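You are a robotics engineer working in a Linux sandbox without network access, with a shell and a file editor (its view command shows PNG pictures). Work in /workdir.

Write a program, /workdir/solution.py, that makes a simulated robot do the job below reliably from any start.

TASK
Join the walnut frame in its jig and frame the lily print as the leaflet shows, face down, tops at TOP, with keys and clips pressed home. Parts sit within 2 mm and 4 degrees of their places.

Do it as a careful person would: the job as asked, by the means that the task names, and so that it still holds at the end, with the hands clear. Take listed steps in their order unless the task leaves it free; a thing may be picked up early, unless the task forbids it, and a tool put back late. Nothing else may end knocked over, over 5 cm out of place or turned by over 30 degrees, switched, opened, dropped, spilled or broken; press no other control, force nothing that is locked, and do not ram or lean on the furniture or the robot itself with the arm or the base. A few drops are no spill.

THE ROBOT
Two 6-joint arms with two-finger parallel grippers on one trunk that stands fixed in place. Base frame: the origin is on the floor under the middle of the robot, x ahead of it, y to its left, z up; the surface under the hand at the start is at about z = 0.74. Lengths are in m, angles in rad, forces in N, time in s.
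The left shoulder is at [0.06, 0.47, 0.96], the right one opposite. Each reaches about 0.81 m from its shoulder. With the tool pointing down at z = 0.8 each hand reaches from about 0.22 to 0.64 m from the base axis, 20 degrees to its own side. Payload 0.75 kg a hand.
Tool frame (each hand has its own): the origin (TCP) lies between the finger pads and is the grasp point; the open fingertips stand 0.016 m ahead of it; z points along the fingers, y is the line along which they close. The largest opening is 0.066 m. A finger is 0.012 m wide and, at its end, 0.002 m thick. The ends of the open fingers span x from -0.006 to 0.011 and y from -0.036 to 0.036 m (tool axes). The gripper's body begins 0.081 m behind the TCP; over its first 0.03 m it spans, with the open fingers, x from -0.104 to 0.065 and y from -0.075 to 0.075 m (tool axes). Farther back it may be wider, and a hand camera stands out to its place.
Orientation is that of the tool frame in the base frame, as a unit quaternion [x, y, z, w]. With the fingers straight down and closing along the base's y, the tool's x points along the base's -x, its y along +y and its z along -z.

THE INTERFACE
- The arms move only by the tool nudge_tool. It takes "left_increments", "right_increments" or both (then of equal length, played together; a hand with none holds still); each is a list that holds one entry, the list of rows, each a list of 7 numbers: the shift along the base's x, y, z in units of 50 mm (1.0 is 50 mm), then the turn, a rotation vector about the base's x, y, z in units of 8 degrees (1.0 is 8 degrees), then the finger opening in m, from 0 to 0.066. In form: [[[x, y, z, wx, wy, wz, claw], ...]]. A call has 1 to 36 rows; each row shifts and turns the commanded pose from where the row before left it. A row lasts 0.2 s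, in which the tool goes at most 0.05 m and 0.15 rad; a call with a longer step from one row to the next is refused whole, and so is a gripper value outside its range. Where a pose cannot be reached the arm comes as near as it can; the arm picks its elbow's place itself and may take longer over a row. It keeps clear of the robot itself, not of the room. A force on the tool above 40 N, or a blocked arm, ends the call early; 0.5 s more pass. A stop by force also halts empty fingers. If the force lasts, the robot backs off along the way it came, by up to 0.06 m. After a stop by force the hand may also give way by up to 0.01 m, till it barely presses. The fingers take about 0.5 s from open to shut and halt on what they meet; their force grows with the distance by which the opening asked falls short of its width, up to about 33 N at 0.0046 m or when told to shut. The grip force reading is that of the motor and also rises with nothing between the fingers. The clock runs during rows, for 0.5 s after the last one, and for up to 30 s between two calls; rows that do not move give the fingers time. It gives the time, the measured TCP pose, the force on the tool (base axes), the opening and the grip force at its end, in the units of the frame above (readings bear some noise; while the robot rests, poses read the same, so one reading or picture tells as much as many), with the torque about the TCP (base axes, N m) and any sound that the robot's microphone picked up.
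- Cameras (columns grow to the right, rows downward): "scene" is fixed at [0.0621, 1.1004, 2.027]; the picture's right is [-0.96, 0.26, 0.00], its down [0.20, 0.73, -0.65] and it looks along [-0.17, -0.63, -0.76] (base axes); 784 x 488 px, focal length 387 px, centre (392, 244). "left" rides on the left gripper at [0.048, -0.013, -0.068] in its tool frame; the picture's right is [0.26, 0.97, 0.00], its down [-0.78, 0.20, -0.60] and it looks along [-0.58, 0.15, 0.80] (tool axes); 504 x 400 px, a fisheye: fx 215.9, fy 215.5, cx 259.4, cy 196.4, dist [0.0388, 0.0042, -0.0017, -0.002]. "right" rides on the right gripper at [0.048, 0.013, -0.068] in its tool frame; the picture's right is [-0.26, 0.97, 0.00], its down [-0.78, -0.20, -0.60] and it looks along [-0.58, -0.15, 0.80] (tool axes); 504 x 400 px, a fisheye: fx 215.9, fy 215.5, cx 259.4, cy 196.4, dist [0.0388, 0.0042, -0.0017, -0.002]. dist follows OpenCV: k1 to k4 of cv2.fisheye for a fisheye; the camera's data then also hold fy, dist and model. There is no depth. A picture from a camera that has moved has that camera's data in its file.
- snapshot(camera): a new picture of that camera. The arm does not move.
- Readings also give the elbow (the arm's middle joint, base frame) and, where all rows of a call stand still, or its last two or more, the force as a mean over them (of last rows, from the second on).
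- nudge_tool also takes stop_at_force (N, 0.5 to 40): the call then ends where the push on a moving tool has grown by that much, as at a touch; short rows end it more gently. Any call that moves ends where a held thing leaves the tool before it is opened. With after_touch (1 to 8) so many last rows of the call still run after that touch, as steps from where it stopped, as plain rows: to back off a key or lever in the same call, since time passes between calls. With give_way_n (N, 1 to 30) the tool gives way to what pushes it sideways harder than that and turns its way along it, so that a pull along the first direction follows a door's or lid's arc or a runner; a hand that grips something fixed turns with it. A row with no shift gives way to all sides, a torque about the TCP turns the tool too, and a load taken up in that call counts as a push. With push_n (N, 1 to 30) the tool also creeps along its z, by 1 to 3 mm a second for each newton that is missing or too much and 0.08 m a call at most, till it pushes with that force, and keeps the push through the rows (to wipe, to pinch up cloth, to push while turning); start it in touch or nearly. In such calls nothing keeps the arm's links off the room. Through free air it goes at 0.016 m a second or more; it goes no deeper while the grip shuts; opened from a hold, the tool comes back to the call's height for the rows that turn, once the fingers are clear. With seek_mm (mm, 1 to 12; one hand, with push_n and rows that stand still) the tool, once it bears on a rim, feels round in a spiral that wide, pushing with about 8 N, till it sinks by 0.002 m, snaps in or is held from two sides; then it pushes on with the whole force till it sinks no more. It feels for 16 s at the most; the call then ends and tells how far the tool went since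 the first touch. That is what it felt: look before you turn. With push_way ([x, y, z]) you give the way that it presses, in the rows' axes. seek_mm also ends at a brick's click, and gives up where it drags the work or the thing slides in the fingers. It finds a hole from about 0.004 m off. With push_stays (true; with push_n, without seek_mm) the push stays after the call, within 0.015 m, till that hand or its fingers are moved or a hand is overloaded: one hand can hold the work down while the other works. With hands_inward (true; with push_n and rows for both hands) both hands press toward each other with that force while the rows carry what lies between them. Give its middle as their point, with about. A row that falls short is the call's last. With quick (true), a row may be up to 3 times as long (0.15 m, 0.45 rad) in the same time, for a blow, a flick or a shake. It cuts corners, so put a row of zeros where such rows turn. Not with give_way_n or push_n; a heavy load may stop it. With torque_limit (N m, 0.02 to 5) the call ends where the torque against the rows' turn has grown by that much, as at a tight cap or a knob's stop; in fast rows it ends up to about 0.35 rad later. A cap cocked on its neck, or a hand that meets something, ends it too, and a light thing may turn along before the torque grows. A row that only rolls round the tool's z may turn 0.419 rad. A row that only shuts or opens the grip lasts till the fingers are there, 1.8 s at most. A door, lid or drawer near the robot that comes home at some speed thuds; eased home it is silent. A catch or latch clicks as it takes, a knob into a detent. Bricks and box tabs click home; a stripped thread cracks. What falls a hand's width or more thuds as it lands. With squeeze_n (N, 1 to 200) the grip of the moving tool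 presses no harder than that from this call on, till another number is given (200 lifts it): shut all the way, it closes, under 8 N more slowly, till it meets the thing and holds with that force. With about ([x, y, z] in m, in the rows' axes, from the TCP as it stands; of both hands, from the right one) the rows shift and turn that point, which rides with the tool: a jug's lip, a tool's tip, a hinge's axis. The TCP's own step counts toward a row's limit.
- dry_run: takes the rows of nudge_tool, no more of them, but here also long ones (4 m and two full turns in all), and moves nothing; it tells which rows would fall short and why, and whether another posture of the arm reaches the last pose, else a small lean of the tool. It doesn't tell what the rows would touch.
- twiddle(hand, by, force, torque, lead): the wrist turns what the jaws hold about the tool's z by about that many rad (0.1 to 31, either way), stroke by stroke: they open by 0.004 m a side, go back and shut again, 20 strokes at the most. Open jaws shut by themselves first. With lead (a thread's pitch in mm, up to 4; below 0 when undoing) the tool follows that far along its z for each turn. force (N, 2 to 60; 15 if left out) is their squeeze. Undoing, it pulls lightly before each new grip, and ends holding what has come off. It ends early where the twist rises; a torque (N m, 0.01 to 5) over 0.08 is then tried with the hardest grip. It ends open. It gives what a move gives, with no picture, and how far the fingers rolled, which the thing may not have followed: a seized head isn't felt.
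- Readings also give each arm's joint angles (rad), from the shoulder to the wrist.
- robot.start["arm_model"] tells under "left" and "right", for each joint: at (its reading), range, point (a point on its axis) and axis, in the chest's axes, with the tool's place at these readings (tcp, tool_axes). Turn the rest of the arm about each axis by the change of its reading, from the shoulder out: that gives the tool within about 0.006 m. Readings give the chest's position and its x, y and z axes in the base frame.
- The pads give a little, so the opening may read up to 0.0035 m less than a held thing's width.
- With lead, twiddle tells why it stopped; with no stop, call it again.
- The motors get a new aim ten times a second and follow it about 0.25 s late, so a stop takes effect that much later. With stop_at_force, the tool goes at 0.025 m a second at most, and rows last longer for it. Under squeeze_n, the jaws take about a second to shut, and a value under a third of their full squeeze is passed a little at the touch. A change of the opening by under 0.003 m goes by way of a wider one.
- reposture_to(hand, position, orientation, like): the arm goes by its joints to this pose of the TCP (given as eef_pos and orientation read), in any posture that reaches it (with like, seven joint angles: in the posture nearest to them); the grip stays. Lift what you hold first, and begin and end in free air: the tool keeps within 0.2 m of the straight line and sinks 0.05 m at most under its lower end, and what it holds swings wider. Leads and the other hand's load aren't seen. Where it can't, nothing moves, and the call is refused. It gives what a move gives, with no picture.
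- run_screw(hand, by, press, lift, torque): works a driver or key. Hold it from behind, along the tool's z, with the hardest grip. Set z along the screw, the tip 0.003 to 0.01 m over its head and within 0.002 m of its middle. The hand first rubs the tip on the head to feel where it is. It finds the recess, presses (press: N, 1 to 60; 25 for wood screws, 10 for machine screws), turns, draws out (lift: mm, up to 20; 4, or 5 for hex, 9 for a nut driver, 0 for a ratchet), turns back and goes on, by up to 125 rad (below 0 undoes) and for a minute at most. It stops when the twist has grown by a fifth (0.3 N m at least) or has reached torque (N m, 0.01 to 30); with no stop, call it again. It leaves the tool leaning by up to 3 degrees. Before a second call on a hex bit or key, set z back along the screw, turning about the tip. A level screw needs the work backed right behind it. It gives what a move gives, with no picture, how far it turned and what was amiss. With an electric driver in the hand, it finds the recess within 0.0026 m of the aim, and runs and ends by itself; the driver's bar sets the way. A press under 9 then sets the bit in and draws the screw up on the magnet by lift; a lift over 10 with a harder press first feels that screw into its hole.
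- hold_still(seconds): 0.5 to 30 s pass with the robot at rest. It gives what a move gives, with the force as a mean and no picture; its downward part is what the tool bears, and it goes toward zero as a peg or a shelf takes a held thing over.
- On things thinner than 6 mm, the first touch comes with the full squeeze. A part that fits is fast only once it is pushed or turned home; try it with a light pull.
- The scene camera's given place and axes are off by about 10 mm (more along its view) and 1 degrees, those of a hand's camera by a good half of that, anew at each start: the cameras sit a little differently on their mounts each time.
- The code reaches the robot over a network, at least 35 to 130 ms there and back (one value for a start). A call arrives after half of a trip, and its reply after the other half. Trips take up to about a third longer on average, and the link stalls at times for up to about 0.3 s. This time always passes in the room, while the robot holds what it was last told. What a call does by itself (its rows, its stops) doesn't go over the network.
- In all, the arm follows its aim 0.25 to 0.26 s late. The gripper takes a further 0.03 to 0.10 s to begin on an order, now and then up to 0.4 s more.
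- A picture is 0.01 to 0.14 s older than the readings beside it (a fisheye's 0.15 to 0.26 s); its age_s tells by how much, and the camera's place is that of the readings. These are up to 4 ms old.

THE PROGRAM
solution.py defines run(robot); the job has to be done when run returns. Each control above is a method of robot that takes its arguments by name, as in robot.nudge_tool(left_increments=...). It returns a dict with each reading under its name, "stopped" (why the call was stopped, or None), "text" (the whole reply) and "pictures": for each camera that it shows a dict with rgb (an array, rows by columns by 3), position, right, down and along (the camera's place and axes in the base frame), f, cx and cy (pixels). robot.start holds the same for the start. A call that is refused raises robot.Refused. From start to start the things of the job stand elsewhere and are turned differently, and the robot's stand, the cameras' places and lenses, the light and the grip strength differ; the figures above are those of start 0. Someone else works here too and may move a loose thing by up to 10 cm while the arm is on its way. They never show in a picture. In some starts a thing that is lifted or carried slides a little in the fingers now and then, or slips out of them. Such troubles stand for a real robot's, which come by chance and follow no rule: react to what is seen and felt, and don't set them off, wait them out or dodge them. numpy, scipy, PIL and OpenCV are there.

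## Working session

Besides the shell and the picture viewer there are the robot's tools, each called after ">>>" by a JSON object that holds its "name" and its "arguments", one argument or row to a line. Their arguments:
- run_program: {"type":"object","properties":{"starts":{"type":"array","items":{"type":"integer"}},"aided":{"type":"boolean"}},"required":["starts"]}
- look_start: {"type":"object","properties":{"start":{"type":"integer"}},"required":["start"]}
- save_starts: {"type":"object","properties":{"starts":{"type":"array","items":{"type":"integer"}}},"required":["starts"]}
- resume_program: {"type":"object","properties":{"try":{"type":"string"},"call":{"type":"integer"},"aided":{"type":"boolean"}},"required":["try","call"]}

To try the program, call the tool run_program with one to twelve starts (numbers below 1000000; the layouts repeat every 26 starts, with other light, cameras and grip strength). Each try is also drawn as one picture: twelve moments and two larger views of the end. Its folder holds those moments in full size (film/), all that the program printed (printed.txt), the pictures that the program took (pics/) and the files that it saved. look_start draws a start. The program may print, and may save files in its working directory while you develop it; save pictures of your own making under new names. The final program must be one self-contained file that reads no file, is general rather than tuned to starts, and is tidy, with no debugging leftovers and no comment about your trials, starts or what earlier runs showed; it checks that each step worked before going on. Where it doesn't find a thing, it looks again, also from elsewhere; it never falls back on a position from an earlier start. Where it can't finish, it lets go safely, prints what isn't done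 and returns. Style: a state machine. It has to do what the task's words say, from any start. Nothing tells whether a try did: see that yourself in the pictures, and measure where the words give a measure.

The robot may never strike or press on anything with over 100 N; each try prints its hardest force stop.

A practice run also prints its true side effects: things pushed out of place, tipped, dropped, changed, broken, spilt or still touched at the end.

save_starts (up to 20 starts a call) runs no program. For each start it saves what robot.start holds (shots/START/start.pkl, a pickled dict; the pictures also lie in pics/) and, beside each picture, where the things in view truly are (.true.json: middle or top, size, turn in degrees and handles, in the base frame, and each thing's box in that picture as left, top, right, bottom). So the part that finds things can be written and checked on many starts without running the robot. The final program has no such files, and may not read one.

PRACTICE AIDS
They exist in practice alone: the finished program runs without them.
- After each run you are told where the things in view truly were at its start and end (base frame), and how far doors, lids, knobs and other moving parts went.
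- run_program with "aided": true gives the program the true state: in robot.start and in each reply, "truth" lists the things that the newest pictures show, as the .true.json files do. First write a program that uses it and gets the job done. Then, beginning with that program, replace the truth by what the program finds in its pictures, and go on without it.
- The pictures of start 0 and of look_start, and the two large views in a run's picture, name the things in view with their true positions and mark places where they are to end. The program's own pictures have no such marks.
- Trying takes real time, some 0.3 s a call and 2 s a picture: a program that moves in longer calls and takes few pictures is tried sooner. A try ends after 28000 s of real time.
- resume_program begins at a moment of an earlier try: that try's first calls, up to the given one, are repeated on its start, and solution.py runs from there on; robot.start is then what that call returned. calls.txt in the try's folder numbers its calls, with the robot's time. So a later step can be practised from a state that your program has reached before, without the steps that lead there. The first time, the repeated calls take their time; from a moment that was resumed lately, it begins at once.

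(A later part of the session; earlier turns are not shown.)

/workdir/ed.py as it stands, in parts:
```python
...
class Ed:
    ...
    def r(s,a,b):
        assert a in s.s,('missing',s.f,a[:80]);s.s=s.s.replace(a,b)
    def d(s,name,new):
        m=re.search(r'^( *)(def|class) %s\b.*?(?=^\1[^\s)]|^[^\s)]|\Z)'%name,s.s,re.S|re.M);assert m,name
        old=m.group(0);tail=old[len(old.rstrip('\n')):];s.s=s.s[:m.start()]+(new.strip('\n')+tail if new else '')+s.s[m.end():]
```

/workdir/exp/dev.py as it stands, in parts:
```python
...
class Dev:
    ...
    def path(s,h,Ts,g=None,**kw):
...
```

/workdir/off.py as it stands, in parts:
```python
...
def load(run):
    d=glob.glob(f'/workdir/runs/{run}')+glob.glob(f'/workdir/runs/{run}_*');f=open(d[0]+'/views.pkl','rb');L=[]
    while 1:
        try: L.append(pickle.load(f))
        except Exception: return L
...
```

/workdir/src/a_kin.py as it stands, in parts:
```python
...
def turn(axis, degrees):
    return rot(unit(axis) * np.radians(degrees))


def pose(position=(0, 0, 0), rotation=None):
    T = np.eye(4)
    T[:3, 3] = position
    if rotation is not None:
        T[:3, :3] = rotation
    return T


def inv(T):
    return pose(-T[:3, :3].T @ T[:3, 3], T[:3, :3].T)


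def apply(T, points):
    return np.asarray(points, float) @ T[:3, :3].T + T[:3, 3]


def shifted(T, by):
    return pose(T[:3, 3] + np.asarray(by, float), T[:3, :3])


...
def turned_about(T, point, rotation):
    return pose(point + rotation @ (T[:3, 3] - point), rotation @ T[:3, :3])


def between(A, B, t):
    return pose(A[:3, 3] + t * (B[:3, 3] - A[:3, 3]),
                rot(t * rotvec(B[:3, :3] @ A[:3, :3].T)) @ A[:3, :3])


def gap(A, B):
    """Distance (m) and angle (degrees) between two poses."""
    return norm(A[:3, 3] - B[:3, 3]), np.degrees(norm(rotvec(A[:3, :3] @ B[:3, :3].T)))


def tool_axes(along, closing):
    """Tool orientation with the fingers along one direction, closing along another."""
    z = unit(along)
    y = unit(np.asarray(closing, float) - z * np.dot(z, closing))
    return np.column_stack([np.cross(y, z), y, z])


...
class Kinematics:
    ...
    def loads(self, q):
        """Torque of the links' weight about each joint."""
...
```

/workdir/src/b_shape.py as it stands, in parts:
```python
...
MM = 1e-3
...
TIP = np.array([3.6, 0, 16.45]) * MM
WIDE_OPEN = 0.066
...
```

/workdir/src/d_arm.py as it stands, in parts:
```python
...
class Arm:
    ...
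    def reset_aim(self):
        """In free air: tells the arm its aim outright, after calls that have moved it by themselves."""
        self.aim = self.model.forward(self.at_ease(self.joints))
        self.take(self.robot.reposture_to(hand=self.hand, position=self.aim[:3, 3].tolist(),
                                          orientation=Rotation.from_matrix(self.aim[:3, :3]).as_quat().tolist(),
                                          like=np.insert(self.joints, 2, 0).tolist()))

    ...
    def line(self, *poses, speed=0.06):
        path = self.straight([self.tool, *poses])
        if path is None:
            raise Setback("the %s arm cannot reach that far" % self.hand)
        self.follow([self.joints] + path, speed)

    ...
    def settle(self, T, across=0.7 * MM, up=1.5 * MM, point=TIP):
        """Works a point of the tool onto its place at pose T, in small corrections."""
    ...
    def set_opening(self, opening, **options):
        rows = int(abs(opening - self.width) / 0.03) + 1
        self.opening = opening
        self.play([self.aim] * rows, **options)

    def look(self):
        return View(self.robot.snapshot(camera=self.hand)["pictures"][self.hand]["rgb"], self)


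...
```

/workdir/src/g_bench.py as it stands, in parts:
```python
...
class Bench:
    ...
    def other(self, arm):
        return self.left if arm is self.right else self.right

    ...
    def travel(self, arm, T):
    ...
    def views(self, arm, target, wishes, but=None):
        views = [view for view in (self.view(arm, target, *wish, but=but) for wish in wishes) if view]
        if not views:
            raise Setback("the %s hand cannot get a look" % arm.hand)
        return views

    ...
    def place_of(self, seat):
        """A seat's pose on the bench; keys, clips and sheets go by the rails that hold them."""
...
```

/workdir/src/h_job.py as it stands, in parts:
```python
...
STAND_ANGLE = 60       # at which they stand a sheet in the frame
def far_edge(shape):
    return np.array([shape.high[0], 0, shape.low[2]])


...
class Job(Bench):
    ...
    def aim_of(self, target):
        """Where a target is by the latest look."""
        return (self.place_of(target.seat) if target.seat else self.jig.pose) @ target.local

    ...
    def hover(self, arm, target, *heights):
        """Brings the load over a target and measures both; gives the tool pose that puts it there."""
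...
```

```bash
cd /workdir && cat src/h_job.py exp/devlog.py exp/e8.py exp/todo.py
```

```text
# ----------------------------------------------------------------- the job

SEATS = RAIL_SEATS + KEY_SEATS + SHEET_SEATS + CLIP_SEATS
PLUG_DEPTH = 5 * MM    # to which the fingers put a key or clip into its hole
STAND_ANGLE = 60       # at which they stand a sheet in the frame


def far_edge(shape):
    return np.array([shape.high[0], 0, shape.low[2]])


# The poses, in the frame of its seat, in which the fingers let go of a part.
RELEASES = {
    RAIL: [pose(0.7 * MM * Z)],
    KEY: [flat(0, 0, 16 * MM - PLUG_DEPTH, spin) for spin in (0, 180)],
    CLIP: [flat(0, 0, 7 * MM - PLUG_DEPTH)],
    **{shape: [shifted(turned_about(pose(), far_edge(shape), turn(Y, STAND_ANGLE)), -7 * MM * X)] for shape in SHEETS},
}

# The ways in which a part can rest on a level surface, each with the number of turns that set it upright.
RESTS = {
    RAIL: [(turn(X, 0), 0)],
    KEY: [(turn(X, 0), 0), (turn(X, 90), 1), (turn(X, -90), 1), (turn(X, 180), 2), (turn(Y, 90), 2), (turn(Y, -90), 2)],
    CLIP: [(turn(Y, 17), 0), (turn(X, 100), 1), (turn(X, -100), 1), (turn(X, 180), 2)],
}


class Job(Bench):
    """The handling of the parts."""

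    def seat_targets(self, shape):
        seats = [seat for seat in SEATS if seat.shape is shape and seat not in self.fitted]
        return [Target(self.place_of(seat) @ release, seat, release, 0)
                for seat in (seats[:1] if shape is RAIL else seats) for release in RELEASES[shape]]

    def rest_targets(self, part, turns_left):
        """Poses in the middle of the jig in which a part can be set down for a new hold."""
        height = 40 * MM if SHEET_SEATS[-1] in self.fitted else 23.3 * MM
        others = [body for body in self.frame(SHEET_SEATS) + self.loose if body is not part]
        spots = [(0, 0)] if part.shape is RAIL else [(0, 0)] + arc(0, 0, 0.035, (90, 180, 270))
        for (R, turns), spot, degrees in product(RESTS[part.shape], spots, range(0, 360, 15)):
            if turns == turns_left:
                T = pose(rotation=turn(Z, degrees) @ R) @ pose(-part.shape.middle)
                T = self.jig.pose @ shifted(T, (*spot, height - apply(T, part.shape.vertices)[:, 2].min()))
                if all(separation(part.shape, T, *body, 0.015) >= 0.015 for body in others):
                    yield Target(T, None, inv(self.jig.pose) @ T, 5 * norm(spot))

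    def aim_of(self, target):
        """Where a target is by the latest look."""
        return (self.place_of(target.seat) if target.seat else self.jig.pose) @ target.local

    def plan(self, part):
        """The next move for a part: to its seat, or else to a rest from which it is nearer to that."""
        shape, obstacles, seats = part.shape, self.things(part), self.seat_targets(part.shape)

        def to_seat(body):
            return next(moves(list(pickups(self.arms, body, FITTING_GRASPS[shape], obstacles)), seats, obstacles), None)

        direct = to_seat(part)
        if direct and (direct.cost < 5 or shape in SHEETS):
            return direct
        if shape in SHEETS:
            raise Setback("there is no way to take hold of a sheet")
        turns = max(RESTS[shape], key=lambda rest: rest[0][2] @ part.pose[2, :3])[1]
        holds = list(pickups(self.arms, part, (TURNING_GRASPS if turns else FITTING_GRASPS)[shape], obstacles))
        options = [direct] if direct else []
        for turns_left in sorted({max(turns - 1, 0), turns}):
            tried = []
            for move in moves(holds, list(self.rest_targets(part, turns_left)), obstacles):
                if turns_left:
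                    return direct or move
                if not any(gap(move.target.pose, T)[1] < 20 for T in tried):
                    tried.append(move.target.pose)
                    onward = to_seat(Body(shape, move.target.pose))
                    if onward:
                        options.append(move._replace(cost=0.5 * move.cost + onward.cost + 1))
            if options:
                return min(options, key=lambda move: move.cost)
        raise Setback("there is no way to take hold of a part")

    def pick(self, part, move):
        arm, grasp = move.arm, move.grasp
        arm.opening = move.opening
        self.go(arm, backed(part.pose @ move.approach, 0.03))
        if part.shape in SHEETS:
            self.track_board([arm.look()])
        else:
            fit = refit(part.shape, part.pose, [arm.look()], spread(3, 0.3, 1, 2), good=0.4)
            if fit.score < 0.3 or gap(fit.pose, part.pose)[0] > 6 * MM:
                raise Setback("a part has been moved")
            part.pose = fit.pose
        T = part.pose @ move.approach
        near = backed(T, 0.02 if grasp.width < 4 * MM or part.shape is RAIL else 0.014)
        arm.line(near)
        arm.settle(near, (move.opening - grasp.width) / 5, 4 * MM)
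        arm.line(T, speed=0.03)
        arm.settle(T, 0.7 * MM + grasp.width / 30, 1.2 * MM)
        arm.set_opening(0)
        self.loose.remove(part)
        self.loads[arm] = Body(part.shape, inv(arm.tool) @ part.pose)
        self.loads[arm].pose[1, 3] -= apply(self.loads[arm].pose, apply(grasp.tool, TIP))[1]
        if not max(grasp.width - 5 * MM, 0.15 * MM) < arm.width < grasp.width + 2 * MM:
            raise Setback("the fingers did not close on a part as expected")
        arm.line(shifted(arm.tool, 0.04 * Z))

    def let_go(self, arm, play=4 * MM):
        """Opens the fingers and draws them back; gives the part as it was left."""
        part = Body(self.loads[arm].shape, arm.tool @ self.loads[arm].pose)
        arm.set_opening(min(arm.width + 2 * play + 2 * MM, WIDE_OPEN))
        self.loads[arm] = None
        arm.line(shifted(backed(arm.tool, 0.015), 0.015 * Z))
        return part

    def hover(self, arm, target, *heights):
        """Brings the load over a target and measures both; gives the tool pose that puts it there."""
        def goal():
            return self.aim_of(target) @ inv(self.loads[arm].pose)

        views = []
        for height in heights:
            if gap(arm.tool, shifted(goal(), height * Z))[0] < 0.055 and gap(arm.tool, goal())[1] < 15:
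                arm.line(shifted(goal(), height * Z))
            else:
                self.go(arm, shifted(goal(), height * Z))
            views.append(arm.look())
            self.track_load(arm, views[-1])
            self.track_jig(views)
        if target.seat in KEY_SEATS + CLIP_SEATS:
            self.track_socket(views[-1], target.seat)
        return goal()

    def set_down(self, arm, target):
        T = self.hover(arm, target, 0.04)
        arm.line(T, speed=0.03)
        arm.settle(T, 3 * MM, MM)
        self.loose.insert(0, self.let_go(arm))

    def lower_rail(self, arm, target):
        """Comes down outside the neighbours' mitres, closes up to them over the fences and sinks between these."""
        T = self.hover(arm, target, 0.08, 0.035)
        outward = -self.place_of(target.seat)[:3, 1]
        for out, up in ((5, 19), (0.5, 18), (0.3, 0)):
            stop = shifted(T, (out * outward + up * Z) * MM)
            arm.line(stop, speed=0.03)
            arm.settle(stop, (0.7 + 0.3 * out) * MM)
        return T

    def seat_rail(self, arm, target):
        T = self.lower_rail(arm, target)
        pull = self.jig.pose[0, 3] - max(0.42, self.edge + 0.112)
        if not self.fitted and pull > 0.015:
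            arm.drag(MM * Z - pull * X)
            self.jig.pose = shifted(self.jig.pose, -pull * X)
            arm.line(shifted(arm.tool, 2 * MM * X), shifted(arm.tool, 2 * MM * X + 0.04 * Z))
            self.lower_rail(arm, target)
        self.fitted[target.seat] = inv(self.jig.pose) @ self.let_go(arm).pose

    def plug(self, arm, target):
        """Sets a key or clip into its hole."""
        load = self.loads[arm]
        depth = PLUG_DEPTH
        for attempt in range(6):
            T = self.hover(arm, target, 0.04)
            arm.line(shifted(T, (depth + 3 * MM) * Z), speed=0.03)
            arm.settle(shifted(T, (depth + 3 * MM) * Z), 0.6 * MM, point=apply(load.pose, Z * load.shape.low[2]))
            note('ABOVE', D(arm.tool, T))
            left = arm.push(T, 3)
            note('PLUG', D(arm.tool, T), arm.force)
            arm.look()
            if left < 2.2 * MM:
                break
            arm.line(shifted(arm.tool, 0.012 * Z))
        self.fitted[target.seat] = inv(self.jig.pose) @ self.let_go(arm).pose
        self.press(arm, target.seat)

    def press(self, arm, seat):
        """Presses a key or clip home with the shut fingertips."""
        arm.opening = 0
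        arm.reset_aim()
        R = arm.tool[:3, :3]
        corner = TIP - X * np.clip(R[2, 0] / 0.1, -1, 1) * 4.85 * MM
        top = apply(self.place_of(seat), Z * seat.shape.high[2])
        T = pose(top - R @ corner, R)
        arm.play([arm.aim] * 2)
        proud = max(self.fitted[seat][2, 3] - seat.pose[2, 3], 0)
        arm.line(shifted(T, (proud + 3 * MM) * Z), speed=0.03)
        arm.settle(shifted(T, (proud + 3 * MM) * Z), MM, 2 * MM)
        arm.look()
        arm.push(shifted(T, -0.01 * Z), 18, stride=5 * MM)
        note('PRESS', D(arm.tool, T), arm.force)
        arm.look()
        arm.line(shifted(T, 0.03 * Z))
        arm.reset_aim()
        self.fitted[seat] = inv(self.jig.pose) @ self.place_of(seat)

    def lay_sheet(self, arm, target):
        """Stands a sheet on its far edge in the frame, one corner first, and lets it down on the lower finger."""
        shape = self.loads[arm].shape
        T = self.hover(arm, target, 0.03)
        self.robot_scene = self.other(arm).look()
        seat = self.place_of(target.seat)
        aside = seat[:3, 1] * np.sign(seat[:3, 1] @ T[:3, 0])
        corner = apply(seat, far_edge(shape)) + shape.high[1] * aside
        canted = turned_about(T, corner, turn(np.cross(Z, aside), 5))
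        arm.line(shifted(canted, 0.02 * Z - 4 * MM * aside), shifted(canted, -4 * MM * aside), speed=0.03)
        arm.look()
        arm.line(shifted(canted, 1.5 * MM * aside), shifted(T, 1.5 * MM * aside), speed=0.02)
        arm.look()

        arm.set_opening(0.044)
        self.loads[arm] = None
        lower = -np.sign(T[2, 1])
        flattest = pose(rotation=tool_axes(seat[:3, :3] @ (0.55, 0, -0.8) + 0.5 * T[1, 2] * Y, T[:3, 1]))
        stops = []
        for share in np.linspace(0, 1, 7):
            R = between(T, flattest, min(1.5 * share, 1))[:3, :3]
            leaning = turned_about(pose(), far_edge(shape), turn(Y, 10 + (STAND_ANGLE - 22) * (1 - share)))
            edge = apply(seat @ leaning, far_edge(shape) * (-1, 1, 1))
            stops.append(pose(edge - R @ (TIP + (0, lower * 0.024, -0.022)), R))
        tip = apply(stops[-1], TIP + lower * 0.022 * Y)
        stops[-1] = shifted(stops[-1], Z * (self.jig.pose[2, 3] + 0.044 - tip[2]))
        arm.line(*stops, speed=0.05)
        arm.settle(stops[-1], 3 * MM)
        arm.look()
        arm.line(shifted(stops[-1], -0.025 * seat[:3, 0]), shifted(stops[-1], 0.03 * (Z - seat[:3, 0])), speed=0.03)
        arm.look()
        self.fitted[target.seat] = inv(self.jig.pose) @ seat

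    def advance(self, shape):
        """Takes one loose part a step nearer to its seat."""
        part = next(body for body in self.loose if body.shape is shape)
        on_jig = norm(part.middle - self.jig.middle) < 0.1
        arm = self.plan(part).arm if on_jig else min(self.arms, key=lambda arm: norm(arm.model.shoulder - part.middle))
        for _ in range(2):
            arm.opening = WIDE_OPEN
            self.study(arm, part)
            move = self.plan(part)
            if move.arm is arm:
                break
            arm = move.arm
        self.pick(part, move)
        (self.set_down if not move.target.seat else self.seat_rail if shape is RAIL else self.lay_sheet if shape in SHEETS else self.plug)(arm, move.target)


import pickle, time, traceback, sys, os, glob
np.set_printoptions(precision=2,suppress=True,linewidth=200)
LOG=open('log.txt','w');VIEWS=open('views.pkl','wb');FITS=open('fits.pkl','wb');STATE=dict(n=0,t=0,truth={},calls=0,f=0)
NAMES={globals()[n]:n for n in 'JIG RAIL KEY CLIP BOARD TRAY PANE PRINT BACK TRUNK LEAFLET_ZONE WALL UNEXPLORED'.split()}
ALLSEATS=RAIL_SEATS+KEY_SEATS+SHEET_SEATS+CLIP_SEATS
def note(*a):
    print('%4.0f c%d v%d'%(STATE['t'],STATE['calls'],STATE['n']-1),*[round(float(x),2) if isinstance(x,(float,np.floating)) else x for x in a],file=LOG,flush=True)
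def _look(s):
    r=s.robot.snapshot(camera=s.hand);rgb=r['pictures'][s.hand]['rgb'];STATE['truth']=r.get('truth');STATE['n']+=1;STATE['calls']+=1
    pickle.dump(dict(hand=s.hand,png=cv2.imencode('.png',rgb)[1],joints=s.joints,width=s.width,offsets=s.offsets,flex=s.flex,base=s.base,mount=s.mount,cast=s.cast,truth=r.get('truth'),t=STATE['t'],tag=sys._getframe(1).f_code.co_name,lens=(s.lens.focal,s.lens.centre,s.lens.terms)),VIEWS);VIEWS.flush()
    v=View(rgb,s);v.n=STATE['n']-1;return v
Arm.look=_look
_take=Arm.take
def _t(s,r):
    new=hasattr(s,'reply');_take(s,r);STATE['t']=r['time'];STATE['calls']+=new;x='; '.join(l for l in r['text'].split('\n') if l and not l.startswith(('left_','right_','chest','time:')) and 'joints allow a turn' not in l)
    if (x or r['stopped']) and new: note('TEXT',r['stopped'],x[:400])
Arm.take=_t
def P(T): return '(%.1f %.1f %.1f y%.1f t%.1f)'%(*(T[:3,3]*1e3),heading(T),angle(T[:3,2],Z))
def D(A,B):
    d=difference(A,B);return '[%.1f %.1f %.1f|%.1f %.1f %.1f]'%(*d[:3]*1e3,*np.degrees(d[3:]))
def logfit(who,shape,guess,views,f,hiders=()):
    pickle.dump(dict(who=who,shape=NAMES.get(shape),guess=guess,views=[getattr(v,'n',-1) for v in views],pose=f.pose,score=f.score,hiders=[(NAMES.get(s),T) for s,T in hiders]),FITS);FITS.flush()
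    if who not in('calibrate','find_jig','<genexpr>','find_rails'): note('  f%d'%STATE['f'],who,NAMES.get(shape),f.score,f.count,D(f.pose,guess))
    STATE['f']+=1
_refit=refit
def refit(shape,guess,views,fr,hiders=(),**k):
    f=_refit(shape,guess,views,fr,hiders,**k);logfit(sys._getframe(1).f_code.co_name,shape,guess,views,f,hiders);return f
_fsp=find_small_part
def find_small_part(shape,views,near,*a,**k):
    F=_fsp(shape,views,near,*a,**k)
    if F: logfit('small',shape,pose(near),views,F[0]);note('   ',P(F[0].pose),[(round(f.score,2),round(float(f.likeness),2),round(angle(f.pose[:3,2],F[0].pose[:3,2]))) for f in F[:4]])
    return F
_fr=fit_rail
def fit_rail(guess,views,*a,**k):
    f=_fr(guess,views,*a,**k);logfit(sys._getframe(1).f_code.co_name,RAIL,guess,views,f);return f
_fi=Fit.__init__
def _fit(s,shape,guess,views,sp,re,hiders=(),*a,**k):
    _fi(s,shape,guess,views,sp,re,hiders,*a,**k);w=sys._getframe(1).f_code.co_name
    if w.startswith(('track','check')): logfit(w,shape,guess,views,s,hiders)
Fit.__init__=_fit
_settle=Arm.settle
def _s(s,T,across=.7*MM,up=1.5*MM,point=TIP):
    c=STATE['calls'];_settle(s,T,across,up,point);e=(apply(s.tool,point)-apply(T,point))*1e3
    print('settle',STATE['calls']-c,e.round(1),file=RES,flush=True)
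    if STATE['calls']-c>5: note('  settle',STATE['calls']-c,e.round(1))
Arm.settle=_s
_follow=Arm.follow
RES=open('res.txt','w')
def _f(s,path,speed):
    _follow(s,path,speed);print(STATE['calls'],s.hand[0],sys._getframe(1).f_code.co_name,sys._getframe(2).f_code.co_name,((s.joints-path[-1])*1e3).round(),((s.model.forward(s.joints)-s.model.forward(path[-1]))[:3,3]*1e3).round(1),file=RES,flush=True)
Arm.follow=_f
_play=Arm.play
PL=open('plays.pkl','wb')
def _pl(s,aims,**k):
    q=s.joints;a0=s.aim
    try: _play(s,aims,**k)
    finally:
        if sys._getframe(1).f_code.co_name=='push': l=sys._getframe(1).f_locals;print('push',STATE['calls'],D(s.tool,l['T']),'%.1f'%l['strain'],s.force,file=RES,flush=True)
        r=s.reply;pickle.dump(dict(hand=s.hand,q0=q,q=s.joints,aims=[s.model.inverse(T) for T in [a0]+aims],F=r[s.hand+'_contact_force'],M=r[s.hand+'_ft_torque'],who=[sys._getframe(i).f_code.co_name for i in(1,2)],k=k,c=STATE['calls'],tag=STATE.get('tag')),PL);PL.flush()
Arm.play=_pl
_plan=Job.plan
def _p(s,part,*a):
    t=time.process_time();m=_plan(s,part,*a)
    note('PLAN',NAMES[part.shape],P(part.pose),m.arm.hand,'cost',m.cost,'w %.0f/%.0f'%(m.grasp.width*1e3,m.opening*1e3),'lean %.0f>%.0f'%tuple(angle((T@m.grasp.tool)[:3,2],-Z) for T in(part.pose,m.target.pose)),'seat',ALLSEATS.index(m.target.seat) if m.target.seat else P(m.target.pose),'%.1fs'%(time.process_time()-t));return m
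Job.plan=_p
_so=Arm.set_opening
def _o(s,o,**k):
    _so(s,o,**k)
    if o==0: note('  grip',s.width*1e3)
Arm.set_opening=_o
def save(job,name):
    B=lambda b:b and (NAMES[b.shape],b.pose)
    pickle.dump(dict(arms=[{k:getattr(a,k) for k in('offsets','flex','base','mount','cast','opening','aim','joints')} for a in job.arms],jig=job.jig.pose,home=job.home,edge=job.edge,fix=[B(b) for b in job.fixtures],boards=[B(b) for b in job.boards.values()],loose=[B(b) for b in job.loose],fitted={ALLSEATS.index(s):T for s,T in job.fitted.items()},loads=[B(job.loads[a]) for a in job.arms],t=STATE['t'],calls=STATE['calls'],start=STATE['start']),open('ck_%s.pkl'%name,'wb'));note('CHECKPOINT',name,STATE['calls'])
def make(robot,cls):
    if robot.start['time']==0:
        STATE['start']=os.path.abspath('start.pkl');pickle.dump(robot.start,open('start.pkl','wb'));return cls(robot),False
    now=robot.start;C=[pickle.load(open(f,'rb')) for f in glob.glob('/workdir/runs/*_%s/ck_*.pkl'%os.getcwd().split('_')[-1])]
    c=min(C,key=lambda c:abs(c['t']-now['time'])*.01+sum(norm(a['joints']-np.delete(now[h+'_joint angles'],2)) for a,h in zip(c['arms'],HANDS)))
    class R:
        start=pickle.load(open(c['start'],'rb'))
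        def __getattr__(s,k): return getattr(robot,k)
    job=cls(R());B=lambda b:b and Body(globals()[b[0]],b[1])
    for a,d,l in zip(job.arms,c['arms'],c['loads']): a.__dict__.update(d);a.take(now);job.loads[a]=B(l)
    job.jig=Body(JIG,c['jig']);job.home=c['home'];job.edge=c['edge'];job.fixtures=[B(b) for b in c['fix']];job.boards={B(b).shape:B(b) for b in c['boards']};job.loose=[B(b) for b in c['loose']];job.fitted={ALLSEATS[i]:T for i,T in c['fitted'].items()};job.unexplored=[]
    STATE.update(calls=c['calls'],start=c['start']);note('RESUMED',c['t'],now['time']);return job,True
def run(robot):
    job,res=make(robot,Job)
    def ck(n):
        a=job.left;a.play([a.aim]);save(job,n)
    def check(arm):
        arm.opening=WIDE_OPEN
        V=job.views(arm,job.jig.pose[:3,3]+.03*Z,[(.22,15,0,20),(.2,30,0,-40)]);job.track_jig(V);job.track_rails(V,[s for s in RAIL_SEATS if s in job.fitted])
        note('RAILS',[D(job.fitted[s],s.pose) for s in RAIL_SEATS if s in job.fitted])
    try:
        if not res:
            for a in job.arms: a.reset_aim()
            for a in job.arms: job.calibrate(a)
            job.survey_rails();job.survey_rest();job.unexplored=[];ck('survey')
        for S in TODO:
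            n=0
            while any(s not in job.fitted for s in SEATS if s.shape is S):
                try: job.advance(S)
                except Setback as e:
                    note('SETBACK',e);n+=1
                    if any(job.loads.values()): raise
                    if n>2: break
                    if 'no way' not in str(e):
                        job.survey_rails() if S is RAIL else job.survey_rest()
                        job.loose=[b for b in job.loose if not any(s.shape is b.shape and s in SHEET_SEATS for s in job.fitted)]
            check(job.left if S in SHEETS else job.right);ck(NAMES[S])
    except Exception as e:
        note(traceback.format_exc()[-700:]);print(repr(e))
TODO=(PANE,PRINT,BACK,CLIP,KEY)
```

```bash
cd /workdir && cat ed.py off.py sf.py t35.py; ls runs; ls runs/022_start0 runs/015_start0 | head -50
```

```text
import re
class Ed:
    def __init__(s,f): s.f='/workdir/'+(f if '/' in f else 'src/'+f);s.s=open(s.f).read()
    def __enter__(s): return s
    def __exit__(s,*a):
        if a[0] is None: open(s.f,'w').write(s.s)
    def r(s,a,b):
        assert a in s.s,('missing',s.f,a[:80]);s.s=s.s.replace(a,b)
    def d(s,name,new):
        m=re.search(r'^( *)(def|class) %s\b.*?(?=^\1[^\s)]|^[^\s)]|\Z)'%name,s.s,re.S|re.M);assert m,name
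        old=m.group(0);tail=old[len(old.rstrip('\n')):];s.s=s.s[:m.start()]+(new.strip('\n')+tail if new else '')+s.s[m.end():]
# offline helpers on the new code
import pickle,glob,json,time,sys,os
for f in sorted(glob.glob('/workdir/src/*.py')): exec(compile(open(f).read(),f,'exec'))
np.set_printoptions(precision=2,suppress=True,linewidth=200)
class FakeRobot:
    def __init__(s,start): s.start=start
def up(rgb,sc,g=1): return cv2.resize(np.ascontiguousarray((255*(rgb[:,:,::-1]/255.)**g).astype(np.uint8)),None,fx=sc,fy=sc,interpolation=cv2.INTER_CUBIC if sc>=1 else cv2.INTER_AREA)
def grid(ims,cols,f='v/a.png'):
    ims=list(ims)
    while len(ims)%cols: ims.append(ims[0]*0)
    cv2.imwrite('/workdir/'+f,np.vstack([np.hstack(ims[i:i+cols]) for i in range(0,len(ims),cols)]))
def draw(v,bodies,sc=1,size=None,at=None,g=.8,text=''):
    im=up(v.rgb,sc,g)
    for i,(S,T) in enumerate(bodies):
        _,uv,_,ol=v.edge_points(S,T)
        for p in (uv+.5)*sc-.5: cv2.circle(im,tuple(np.round(p*16).astype(int)),10 if sc>1.5 else 4,[(0,255,0),(255,255,0),(255,0,255),(255,0,0)][i%4],-1,cv2.LINE_AA,4)
    if size:
        c=(v.pixels(apply(bodies[0][1],bodies[0][0].middle) if at is None else at)+.5)*sc
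        c=np.clip(c,0,[im.shape[1]-1,im.shape[0]-1])
        im=cv2.getRectSubPix(im,(size,size) if np.isscalar(size) else size,(float(round(c[0]))+.5,float(round(c[1]))+.5))
    if text: cv2.putText(im,str(text),(3,13),0,.45,(0,255,255))
    return im
def load(run):
    d=glob.glob(f'/workdir/runs/{run}')+glob.glob(f'/workdir/runs/{run}_*');f=open(d[0]+'/views.pkl','rb');L=[]
    while 1:
        try: L.append(pickle.load(f))
        except Exception: return L
_R=FakeRobot(pickle.load(open('/workdir/shots/4/start.pkl','rb')));_A={h:Arm(_R,h) for h in HANDS}
import copy
def view(e):
    a=copy.copy(_A[e['hand']])
    for k in('joints','width','offsets','flex','base','mount','cast'): setattr(a,k,e[k])
    if "lens" in e: a.lens=copy.copy(a.lens);a.lens.focal,a.lens.centre,a.lens.terms=e["lens"]
    v=View(cv2.imdecode(e['png'],1),a);v.e=e;return v
def P(T): return '(%.1f %.1f %.1f y%.1f t%.1f)'%(*(T[:3,3]*1e3),heading(T),angle(T[:3,2],Z))
def note(*a): print(*[round(float(x),2) if isinstance(x,(float,np.floating)) else x for x in a])
def tints(v):
    g=v.rgb.mean(2,keepdims=True)*.45*np.ones(3)
    for n,c in(('walnut',(0,120,255)),('red',(255,0,0)),('brass',(255,255,0))):
        t=(v.tint(n)*v.clear)[...,None];g=g*(1-t)+t*np.array(c)
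    return g.astype(np.uint8)
ALLSEATS=RAIL_SEATS+KEY_SEATS+SHEET_SEATS+CLIP_SEATS
def D(A,B):
    d=difference(A,B);return '[%.1f %.1f %.1f|%.1f %.1f %.1f]'%(*d[:3]*1e3,*np.degrees(d[3:]))
def job_from(f):
    c=pickle.load(open(glob.glob('/workdir/runs/'+f)[0],'rb'));job=Job(FakeRobot(pickle.load(open(c['start'],'rb'))));B=lambda b:b and Body(globals()[b[0]],b[1])
    for a,d,l in zip(job.arms,c['arms'],c['loads']): a.__dict__.update(d);job.loads[a]=B(l)
    job.jig=Body(JIG,c['jig']);job.home=c['home'];job.edge=c['edge'];job.fixtures=[B(b) for b in c['fix']];job.boards={B(b).shape:B(b) for b in c['boards']};job.loose=[B(b) for b in c['loose']];job.fitted={ALLSEATS[i]:T for i,T in c['fitted'].items()};job.unexplored=[]
    return job
from off import *
# usage: sf.py run scale cols fit[+fit]... (v12 = bare view; suffix z = zoom)
def fits(run):
    f=open(glob.glob(f'runs/{run}')[0]+'/fits.pkl','rb');L=[]
    while 1:
        try: L.append(pickle.load(f))
        except Exception: return L
if __name__=='__main__':
    run=sys.argv[1];L=load(run);F=fits(run);sc=float(sys.argv[2]);ims=[];size=(int(504*sc),int(400*sc))
    for a in sys.argv[4:]:
        if '_' in a: run=a;L=load(run);F=fits(run);continue
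        z=1+a.count('z');a=a.replace('z','')
        if a[0]=='v': v=view(L[int(a[1:])]);ims.append(draw(v,[],sc*z,size,apply(v.tool,TIP),text=a) if z>1 else draw(v,[],sc,text=a)[:size[1],:size[0]]);continue
        fs=[F[int(i)] for i in a.split('+')];v=view(L[fs[0]['views'][-1]]);B=[(globals()[f['shape']],f['pose']) for f in fs]
        ims.append(draw(v,B,sc*z,size if z>1 else None,text=a)[:size[1],:size[0]])
    grid(ims,int(sys.argv[3]))
from off import *
job=job_from('015_start0/ck_RAIL.pkl')
for dx,dy,jx in((0,0,0),(.05,0,.016),(.05,.05,.016),(-.05,0,0)):
    job=job_from('015_start0/ck_RAIL.pkl')
    for b in job.loose+[job.boards[BOARD]]+job.fixtures[1:]: b.pose=shifted(b.pose,(dx,dy,0))
    job.jig.pose=shifted(job.jig.pose,(jx,dy,0))
    for S in SHEETS:
        p=next(b for b in job.loose if b.shape is S)
        try:
            m=job.plan(p);g=m.grasp;print(dx,dy,m.arm.hand,'%.1f'%m.cost,m.approach[:3,2],m.approach[:3,1],m.opening,m.arm.joints_for(p.pose@g.tool),m.arm.joints_for(m.target.pose@g.tool))
        except Setback as e: print(e)
        job.loose.remove(p)
003_start0
004_start4
005_start4
006_start0
006_start3
006_start4
007_start3
007_start5
008_start3
009_start3
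010_start3
011_start5
012_start1
012_start3
013_start11
013_start13
013_start18
013_start2
013_start24
013_start6
013_start8
013_start9
014_start0
014_start3
014_start7
015_start0
015_start3
015_start7
016_start0
016_start5
017_start0
017_start5
018_start0
019_start0
020_start0
020_start5
021_start0
022_start0
runs/015_start0:
calls.txt
ck_RAIL.pkl
ck_survey.pkl
film
film.png
fits.pkl
log.txt
pics
printed.txt
res.txt
solution.py
start.pkl
views.pkl

runs/022_start0:
calls.txt
film
film.png
fits.pkl
log.txt
pics
plays.pkl
printed.txt
res.txt
solution.py
views.pkl
```

```bash
cd /workdir && cat runs/022_start0/log.txt; python3 sf.py 022_start0 1 3 v0 v1 v2 v3; cat runs/015_start0/log.txt | tail -20
```

```text
 360 c244 v-1 RESUMED 359.6 359.6
 368 c247 v0   f0 track_board BOARD 0.63 207 [1.8 0.0 -0.7|-0.0 -0.1 0.2]
 368 c247 v0 PLAN PANE (500.7 248.1 829.8 y-15.1 t89.9) left cost 1.66 w 2/34 lean 10>32 seat 8 0.1s
 375 c250 v1   f1 track_board BOARD 0.58 208 [-1.5 -0.5 -0.2|0.0 -0.1 0.1]
 381 c254 v1   grip 1.5
 388 c258 v2   f2 track_load PANE 0.65 103 [-0.4 0.9 1.1|-2.5 0.6 -1.7]
 388 c258 v2   f3 track_jig JIG 0.65 223 [-0.9 0.0 0.0|0.0 -0.0 -0.0]
 388 c259 v3 SETBACK the left arm cannot reach that far
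 388 c259 v3 if not move.target.seat else self.seat_rail if shape is RAIL else self.lay_sheet if shape in SHEETS else self.plug)(arm, move.target)
    ~~~~~~~~~~~~~~~~~~~~~~~~~~~~~~~~~~~~~~~~~~~~~~~~~~~~~~~~~~~~~~~~~~~~~~~~~~~~~~~~~~~~~~~~~~~~~~~~~~~~~~~~~~~~~~~~~~~~~~~~~~~~~~~~~~^^^^^^^^^^^^^^^^^^
  File "solution.py", line 1738, in lay_sheet
    arm.line(shifted(canted, 0.02 * Z - 4 * MM * aside), shifted(canted, -4 * MM * aside), speed=0.03)
    ~~~~~~~~^^^^^^^^^^^^^^^^^^^^^^^^^^^^^^^^^^^^^^^^^^^^^^^^^^^^^^^^^^^^^^^^^^^^^^^^^^^^^^^^^^^^^^^^^^
  File "solution.py", line 819, in line
    raise Setback("the %s arm cannot reach that far" % self.hand)
<run_path>.Setback: the left arm cannot reach that far

 659 c393 v81 SETBACK there is no way to take hold of a part
 698 c409 v89   f106 small KEY 0.71 320 [0.7 1.7 -3.5|0.4 -1.2 3.6]
 698 c409 v89     (328.8 349.7 746.7 y3.6 t1.2) [(0.71, 0.88, 0), (0.71, 0.88, 0), (0.52, 0.89, 177), (0.5, 0.89, 176)]
 698 c409 v89 SETBACK there is no way to take hold of a part
 737 c425 v97   f109 small KEY 0.71 330 [1.1 1.9 -3.6|1.9 0.8 -176.2]
 737 c425 v97     (328.8 349.8 746.8 y-176.2 t1.3) [(0.71, 0.88, 0), (0.7, 0.89, 0), (0.7, 0.89, 0), (0.51, 0.89, 176)]
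 737 c425 v97 SETBACK there is no way to take hold of a part
 737 c425 v97 Traceback (most recent call last):
  File "solution.py", line 1747, in run
    try: job.advance(S)
         ~~~~~~~~~~~^^^
  File "solution.py", line 1648, in advance
    move = self.plan(part)
  File "solution.py", line 1708, in _p
    t=time.process_time();m=_plan(s,part,*a)
                            ~~~~~^^^^^^^^^^^
  File "solution.py", line 1531, in plan
    raise Setback("there is no way to take hold of a part")
<run_path>.Setback: there is no way to take hold of a part
```

View /workdir/v/a.png

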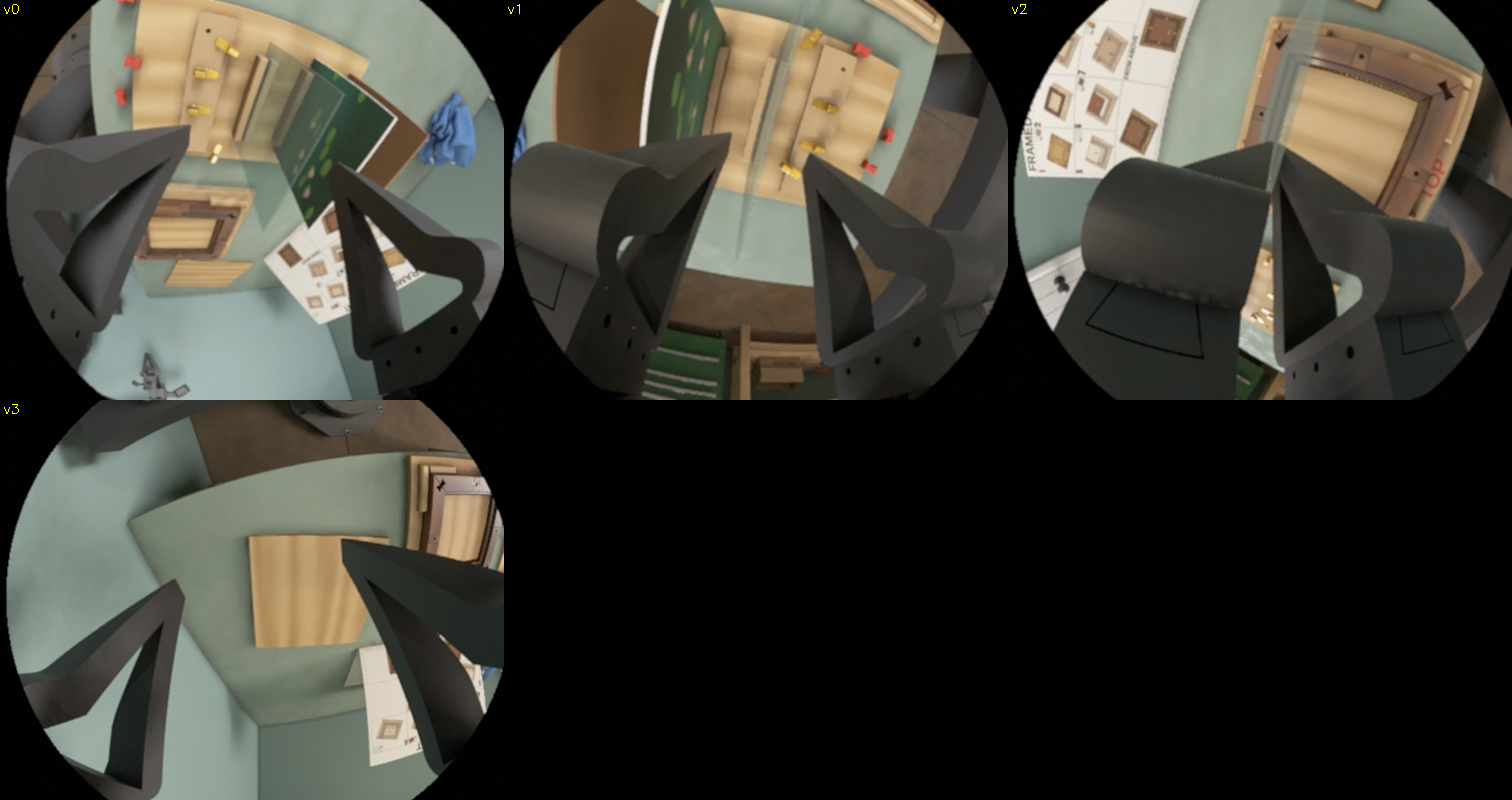

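View /workdir/start0/pics/000_scene.png

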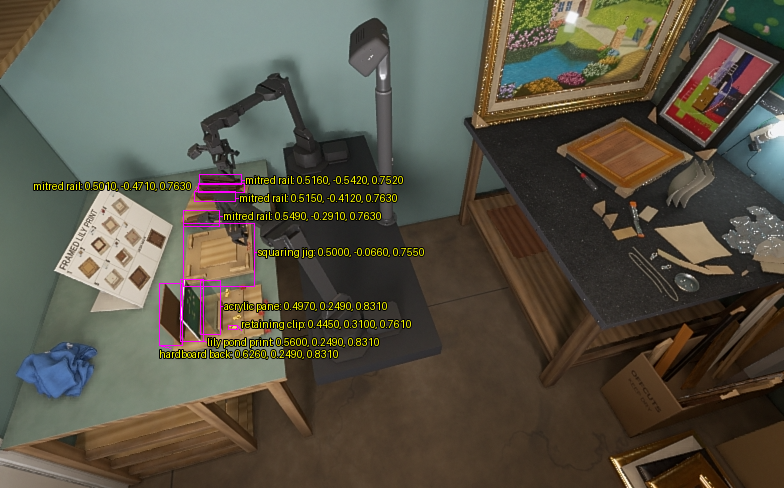

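```bash
cd /workdir && cat > /tmp/p.py <<'EOF'
import sys;sys.path.insert(0,'/workdir')
from ed import *
with Ed('g_bench.py') as e:
    e.r("if gap(arm.tool, T)[0] > 0.06 and not self.travel(arm, T):","if not self.loads[arm] and gap(arm.tool, T)[0] > 0.06 and not self.travel(arm, T):")
with Ed('h_job.py') as e:
    e.r("STAND_ANGLE = 60 ","STAND_ANGLE = 55 ")
    e.r("turn(Y, STAND_ANGLE)), -7 * MM * X)]","turn(Y, STAND_ANGLE)), -5.5 * MM * X)]")
    e.d('lay_sheet','''
    def lay_sheet(self, arm, target):
        """Stands a sheet on its far edge in the frame, one corner first, and lets it down on the lower finger."""
        shape, watcher = self.loads[arm].shape, self.other(arm)
        watcher.opening = WIDE_OPEN
        empty = self.views(watcher, apply(self.jig.pose, (0.06, 0, 0.05)), [(0.24, 35, 55, 0)])[0]
        arm.reset_aim()
        self.travel(arm, shifted(self.aim_of(target) @ inv(self.loads[arm].pose), 0.025 * Z))
        T = self.hover(arm, target, 0.025)
        watcher.look()
        seat = self.place_of(target.seat)
        aside = seat[:3, 1] * arm.side
        corner = apply(seat, far_edge(shape)) + shape.high[1] * aside
        canted = turned_about(T, corner, turn(np.cross(Z, aside), 4.5))
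        arm.line(shifted(canted, 0.015 * Z - 3 * MM * aside), speed=0.03)
        watcher.look()
        arm.line(shifted(canted, -3 * MM * aside - MM * Z), speed=0.02)
        watcher.look()
        arm.line(shifted(canted, 2.5 * MM * aside - MM * Z), shifted(T, 2.5 * MM * aside - MM * Z), shifted(T, 4 * MM * seat[:3, 0]), speed=0.02)
        watcher.look()

        arm.set_opening(0.044)
        watcher.look()
        self.loads[arm] = None
        lower = -np.sign(T[2, 1])
        flattest = pose(rotation=tool_axes(seat[:3, :3] @ (0.55, -0.15 * arm.side, -0.8), T[:3, 1]))
        stops = []
        for share in np.linspace(0, 1, 7):
            R = between(T, flattest, min(1.5 * share, 1))[:3, :3]
            leaning = turned_about(pose(), far_edge(shape), turn(Y, 10 + (STAND_ANGLE - 22) * (1 - share)))
            edge = apply(seat @ leaning, far_edge(shape) * (-1, 1, 1))
            stops.append(pose(edge - R @ (TIP + (0, lower * 0.024, -0.022)), R))
        tip = apply(stops[-1], TIP + lower * 0.022 * Y)
        stops[-1] = shifted(stops[-1], Z * (self.jig.pose[2, 3] + 0.044 - tip[2]))
        arm.line(*stops, speed=0.05)
        arm.settle(stops[-1], 3 * MM)
        watcher.look()
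        arm.line(shifted(stops[-1], -0.025 * seat[:3, 0]), shifted(stops[-1], 0.03 * (Z - seat[:3, 0])), speed=0.03)
        watcher.look()
        self.fitted[target.seat] = inv(self.jig.pose) @ seat
''')
with Ed('exp/devlog.py') as e:
    e.r("def save(job,name):",'''def truth(*words):
    t=STATE['truth'] or []
    t=t.get('things',t) if isinstance(t,dict) else t
    return [x for x in t if any(w in str(x) for w in words)]
def save(job,name):''')
EOF
python3 /tmp/p.py; echo "TODO=(PANE,PRINT,BACK)" > exp/todo.py; ./mk.sh exp/e8.py exp/todo.py; python3 t35.py; python3 -c "
from off import *
L=load('022_start0');print(L[2]['truth'])"
```

```text
0 0 left 1.8 [ 0.98 -0.17  0.  ] [0. 0. 1.] 0.034 [ 0.42  0.49  1.39  0.13  1.21 -1.24] [ 1.14  0.84  0.9  -0.57  1.02 -0.35]
0 0 left 1.8 [ 0.98 -0.17  0.  ] [0. 0. 1.] 0.035 [ 0.37  0.71  1.01  0.13  1.38 -1.25] [ 1.14  0.84  0.9  -0.57  1.03 -0.35]
0 0 left 3.2 [ 0.94 -0.34  0.07] [-0.07  0.02  1.  ] 0.035500000000000004 None [ 1.1   0.72  1.15 -0.53  0.74 -0.37]
0.05 0 left 1.9 [ 0.98 -0.17  0.  ] [0. 0. 1.] 0.034 [ 0.38  0.66  1.1   0.13  1.34 -1.25] [ 1.12  0.88  0.83 -0.55  1.04 -0.39]
0.05 0 left 2.7 [ 0.94 -0.34  0.07] [-0.07  0.02  1.  ] 0.035 [ 0.28  0.92  0.66  0.3   1.49 -1.33] [ 1.07  0.75  1.1  -0.5   0.74 -0.41]
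0.05 0 left 10.3 [ 0.84 -0.49  0.24] [-0.21  0.12  0.97] 0.035500000000000004 None [ 1.03  0.67  1.28 -0.37  0.47 -0.53]
0.05 0.05 left 1.5 [ 0.98 -0.17  0.  ] [0. 0. 1.] 0.034 [ 0.29  0.6   1.21  0.14  1.31 -1.35] [ 1.07  0.68  1.2  -0.6   0.87 -0.33]
0.05 0.05 left 2.2 [ 0.98 -0.17  0.07] [-0.07  0.01  1.  ] 0.035 [ 0.26  0.89  0.67  0.13  1.55 -1.34] [ 1.07  0.68  1.19 -0.6   0.87 -0.33]
0.05 0.05 left 8.7 [ 0.91 -0.33  0.24] [-0.23  0.08  0.97] 0.035500000000000004 None [ 1.03  0.59  1.37 -0.54  0.61 -0.39]
-0.05 0 left 1.8 [ 0.98 -0.17  0.  ] [0. 0. 1.] 0.034 [ 0.46  0.35  1.63  0.14  1.11 -1.21] [ 1.14  0.84  0.9  -0.57  1.02 -0.35]
-0.05 0 left 1.8 [ 0.98 -0.17  0.  ] [0. 0. 1.] 0.035 [ 0.41  0.53  1.32  0.13  1.24 -1.24] [ 1.14  0.84  0.9  -0.57  1.03 -0.35]
-0.05 0 left 1.9 [ 0.98 -0.17  0.  ] [0. 0. 1.] 0.035500000000000004 [ 0.36  0.78  0.89  0.13  1.44 -1.26] [ 1.14  0.84  0.89 -0.57  1.03 -0.36]
[{'name': 'mitred rail', 'centre': [0.333, -0.065, 0.769], 'size': [0.215, 0.034, 0.024], 'yaw': -92.0, 'tilt': 0, 'foot_top_z': [0.757, 0.781]}, {'name': 'mitred rail', 'centre': [0.515, -0.07, 0.769], 'size': [0.215, 0.034, 0.024], 'yaw': 88.0, 'tilt': 0, 'foot_top_z': [0.757, 0.781]}, {'name': 'mitred rail', 'centre': [0.421, -0.158, 0.769], 'size': [0.215, 0.034, 0.024], 'yaw': -2.0, 'tilt': 0, 'foot_top_z': [0.757, 0.781]}, {'name': 'mitred rail', 'centre': [0.427, 0.023, 0.769], 'size': [0.215, 0.034, 0.024], 'yaw': 178.0, 'tilt': 0, 'foot_top_z': [0.757, 0.781]}, {'name': 'acrylic pane', 'centre': [0.455, -0.07, 0.883], 'size': [0.159, 0.159, 0.002], 'yaw': -92.0, 'tilt': 60, 'foot_top_z': [0.812, 0.953]}, {'name': 'lily pond print', 'centre': [0.56, 0.249, 0.831], 'size': [0.159, 0.159, 0.003], 'yaw': -90.0, 'tilt': 90, 'foot_top_z': [0.751, 0.91]}, {'name':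 'hardboard back', 'centre': [0.627, 0.249, 0.831], 'size': [0.159, 0.159, 0.007], 'yaw': -90.0, 'tilt': 90, 'foot_top_z': [0.751, 0.91]}, {'name': 'dovetail key', 'centre': [0.325, 0.35, 0.748], 'size': [0.021, 0.021, 0.016], 'yaw': 138.0, 'tilt': 0, 'foot_top_z': [0.74, 0.756]}, {'name': 'retaining clip', 'centre': [0.445, 0.31, 0.761], 'size': [0.012, 0.031, 0.018], 'yaw': 69.0, 'tilt': 0, 'foot_top_z': [0.752, 0.771]}, {'name': 'dovetail key', 'centre': [0.342, 0.278, 0.759], 'size': [0.021, 0.021, 0.016], 'yaw': -57.0, 'tilt': 0, 'foot_top_z': [0.751, 0.767]}, {'name': 'retaining clip', 'centre': [0.429, 0.274, 0.761], 'size': [0.012, 0.031, 0.018], 'yaw': -90.0, 'tilt': 0, 'foot_top_z': [0.752, 0.77]}, {'name': 'dovetail key', 'centre': [0.325, 0.229, 0.748], 'size': [0.021, 0.021, 0.016], 'yaw': -126.0, 'tilt': 0, 'foot_top_z': [0.74, 0.756]}, {'name': 'retaining clip', 'centre': [0.429, 0.224, 0.761], 'size': [0.012, 0.031, 0.018], 'yaw': -90.0, 'tilt': 0, 'foot_top_z': [0.752, 0.77]}, {'name': 'dovetail key', 'centre': [0.406, 0.143, 0.759], 'size': [0.021, 0.021, 0.016], 'yaw': 131.0, 'tilt': 0, 'foot_top_z': [0.751, 0.767]}, {'name': 'retaining clip', 'centre': [0.465, 0.154, 0.758], 'size': [0.012, 0.031, 0.018], 'yaw': -23.0, 'tilt': 17, 'foot_top_z': [0.744, 0.771]}, {'name': 'squaring jig', 'centre': [0.424, -0.067, 0.755], 'size': [0.27, 0.27, 0.03], 'yaw': -92.0, 'tilt': 0, 'foot_top_z': [0.74, 0.77]}]
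```

>>> {"name": "resume_program", "arguments": {
  "try": "015_start0",
  "call": 244,
  "aided": true
}}

```text
start 0: the program ran to its end; ended at 537 s after 114 calls; force stops 0; side effects: join jig was pushed out of place; picture: runs/023_start0/film.png
truly, at the start (base frame, m): mitred rail middle [0.516, -0.542, 0.752], turned -23.0 degrees; mitred rail middle [0.549, -0.291, 0.763], turned -174.0 degrees; mitred rail middle [0.515, -0.412, 0.763], turned -13.0 degrees; mitred rail middle [0.501, -0.471, 0.763], turned -13.0 degrees; acrylic pane middle [0.497, 0.249, 0.831], turned -90.0 degrees; lily pond print middle [0.56, 0.249, 0.831], turned -90.0 degrees; hardboard back middle [0.626, 0.249, 0.831], turned -90.0 degrees; dovetail key middle [0.325, 0.35, 0.748], turned 138.0 degrees; retaining clip middle [0.445, 0.31, 0.761], turned 69.0 degrees; dovetail key middle [0.342, 0.278, 0.759], turned -57.0 degrees; retaining clip middle [0.428, 0.274, 0.761], turned -90.0 degrees; dovetail key middle [0.325, 0.229, 0.748], turned -126.0 degrees; retaining clip middle [0.428, 0.224, 0.761], turned -90.0 degrees; dovetail key middle [0.406, 0.143, 0.759], turned 131.0 degrees; retaining clip middle [0.465, 0.154, 0.758], turned -23.0 degrees; squaring jig middle [0.5, -0.066, 0.755], turned -90.0 degrees
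truly, at the end (base frame, m): mitred rail middle [0.333, -0.065, 0.769], turned -92.0 degrees; mitred rail middle [0.515, -0.07, 0.769], turned 88.0 degrees; mitred rail middle [0.421, -0.158, 0.769], turned -2.0 degrees; mitred rail middle [0.427, 0.023, 0.769], turned 178.0 degrees; acrylic pane middle [0.401, -0.072, 0.782], turned -93.0 degrees; lily pond print middle [0.443, -0.076, 0.785], turned -87.0 degrees; hardboard back middle [0.449, -0.058, 0.789], turned -87.0 degrees; retaining clip middle [0.445, 0.31, 0.761], turned 69.0 degrees; dovetail key middle [0.406, 0.143, 0.759], turned 131.0 degrees; retaining clip middle [0.465, 0.154, 0.758], turned -23.0 degrees; squaring jig middle [0.424, -0.067, 0.755], turned -92.0 degrees; sheet board middle [0.495, 0.249, 0.756], turned -90.0 degrees; moulding board middle [0.521, -0.383, 0.745], turned -103.0 degrees; framing leaflet middle [0.838, -0.097, 0.873], turned -100.0 degrees
```

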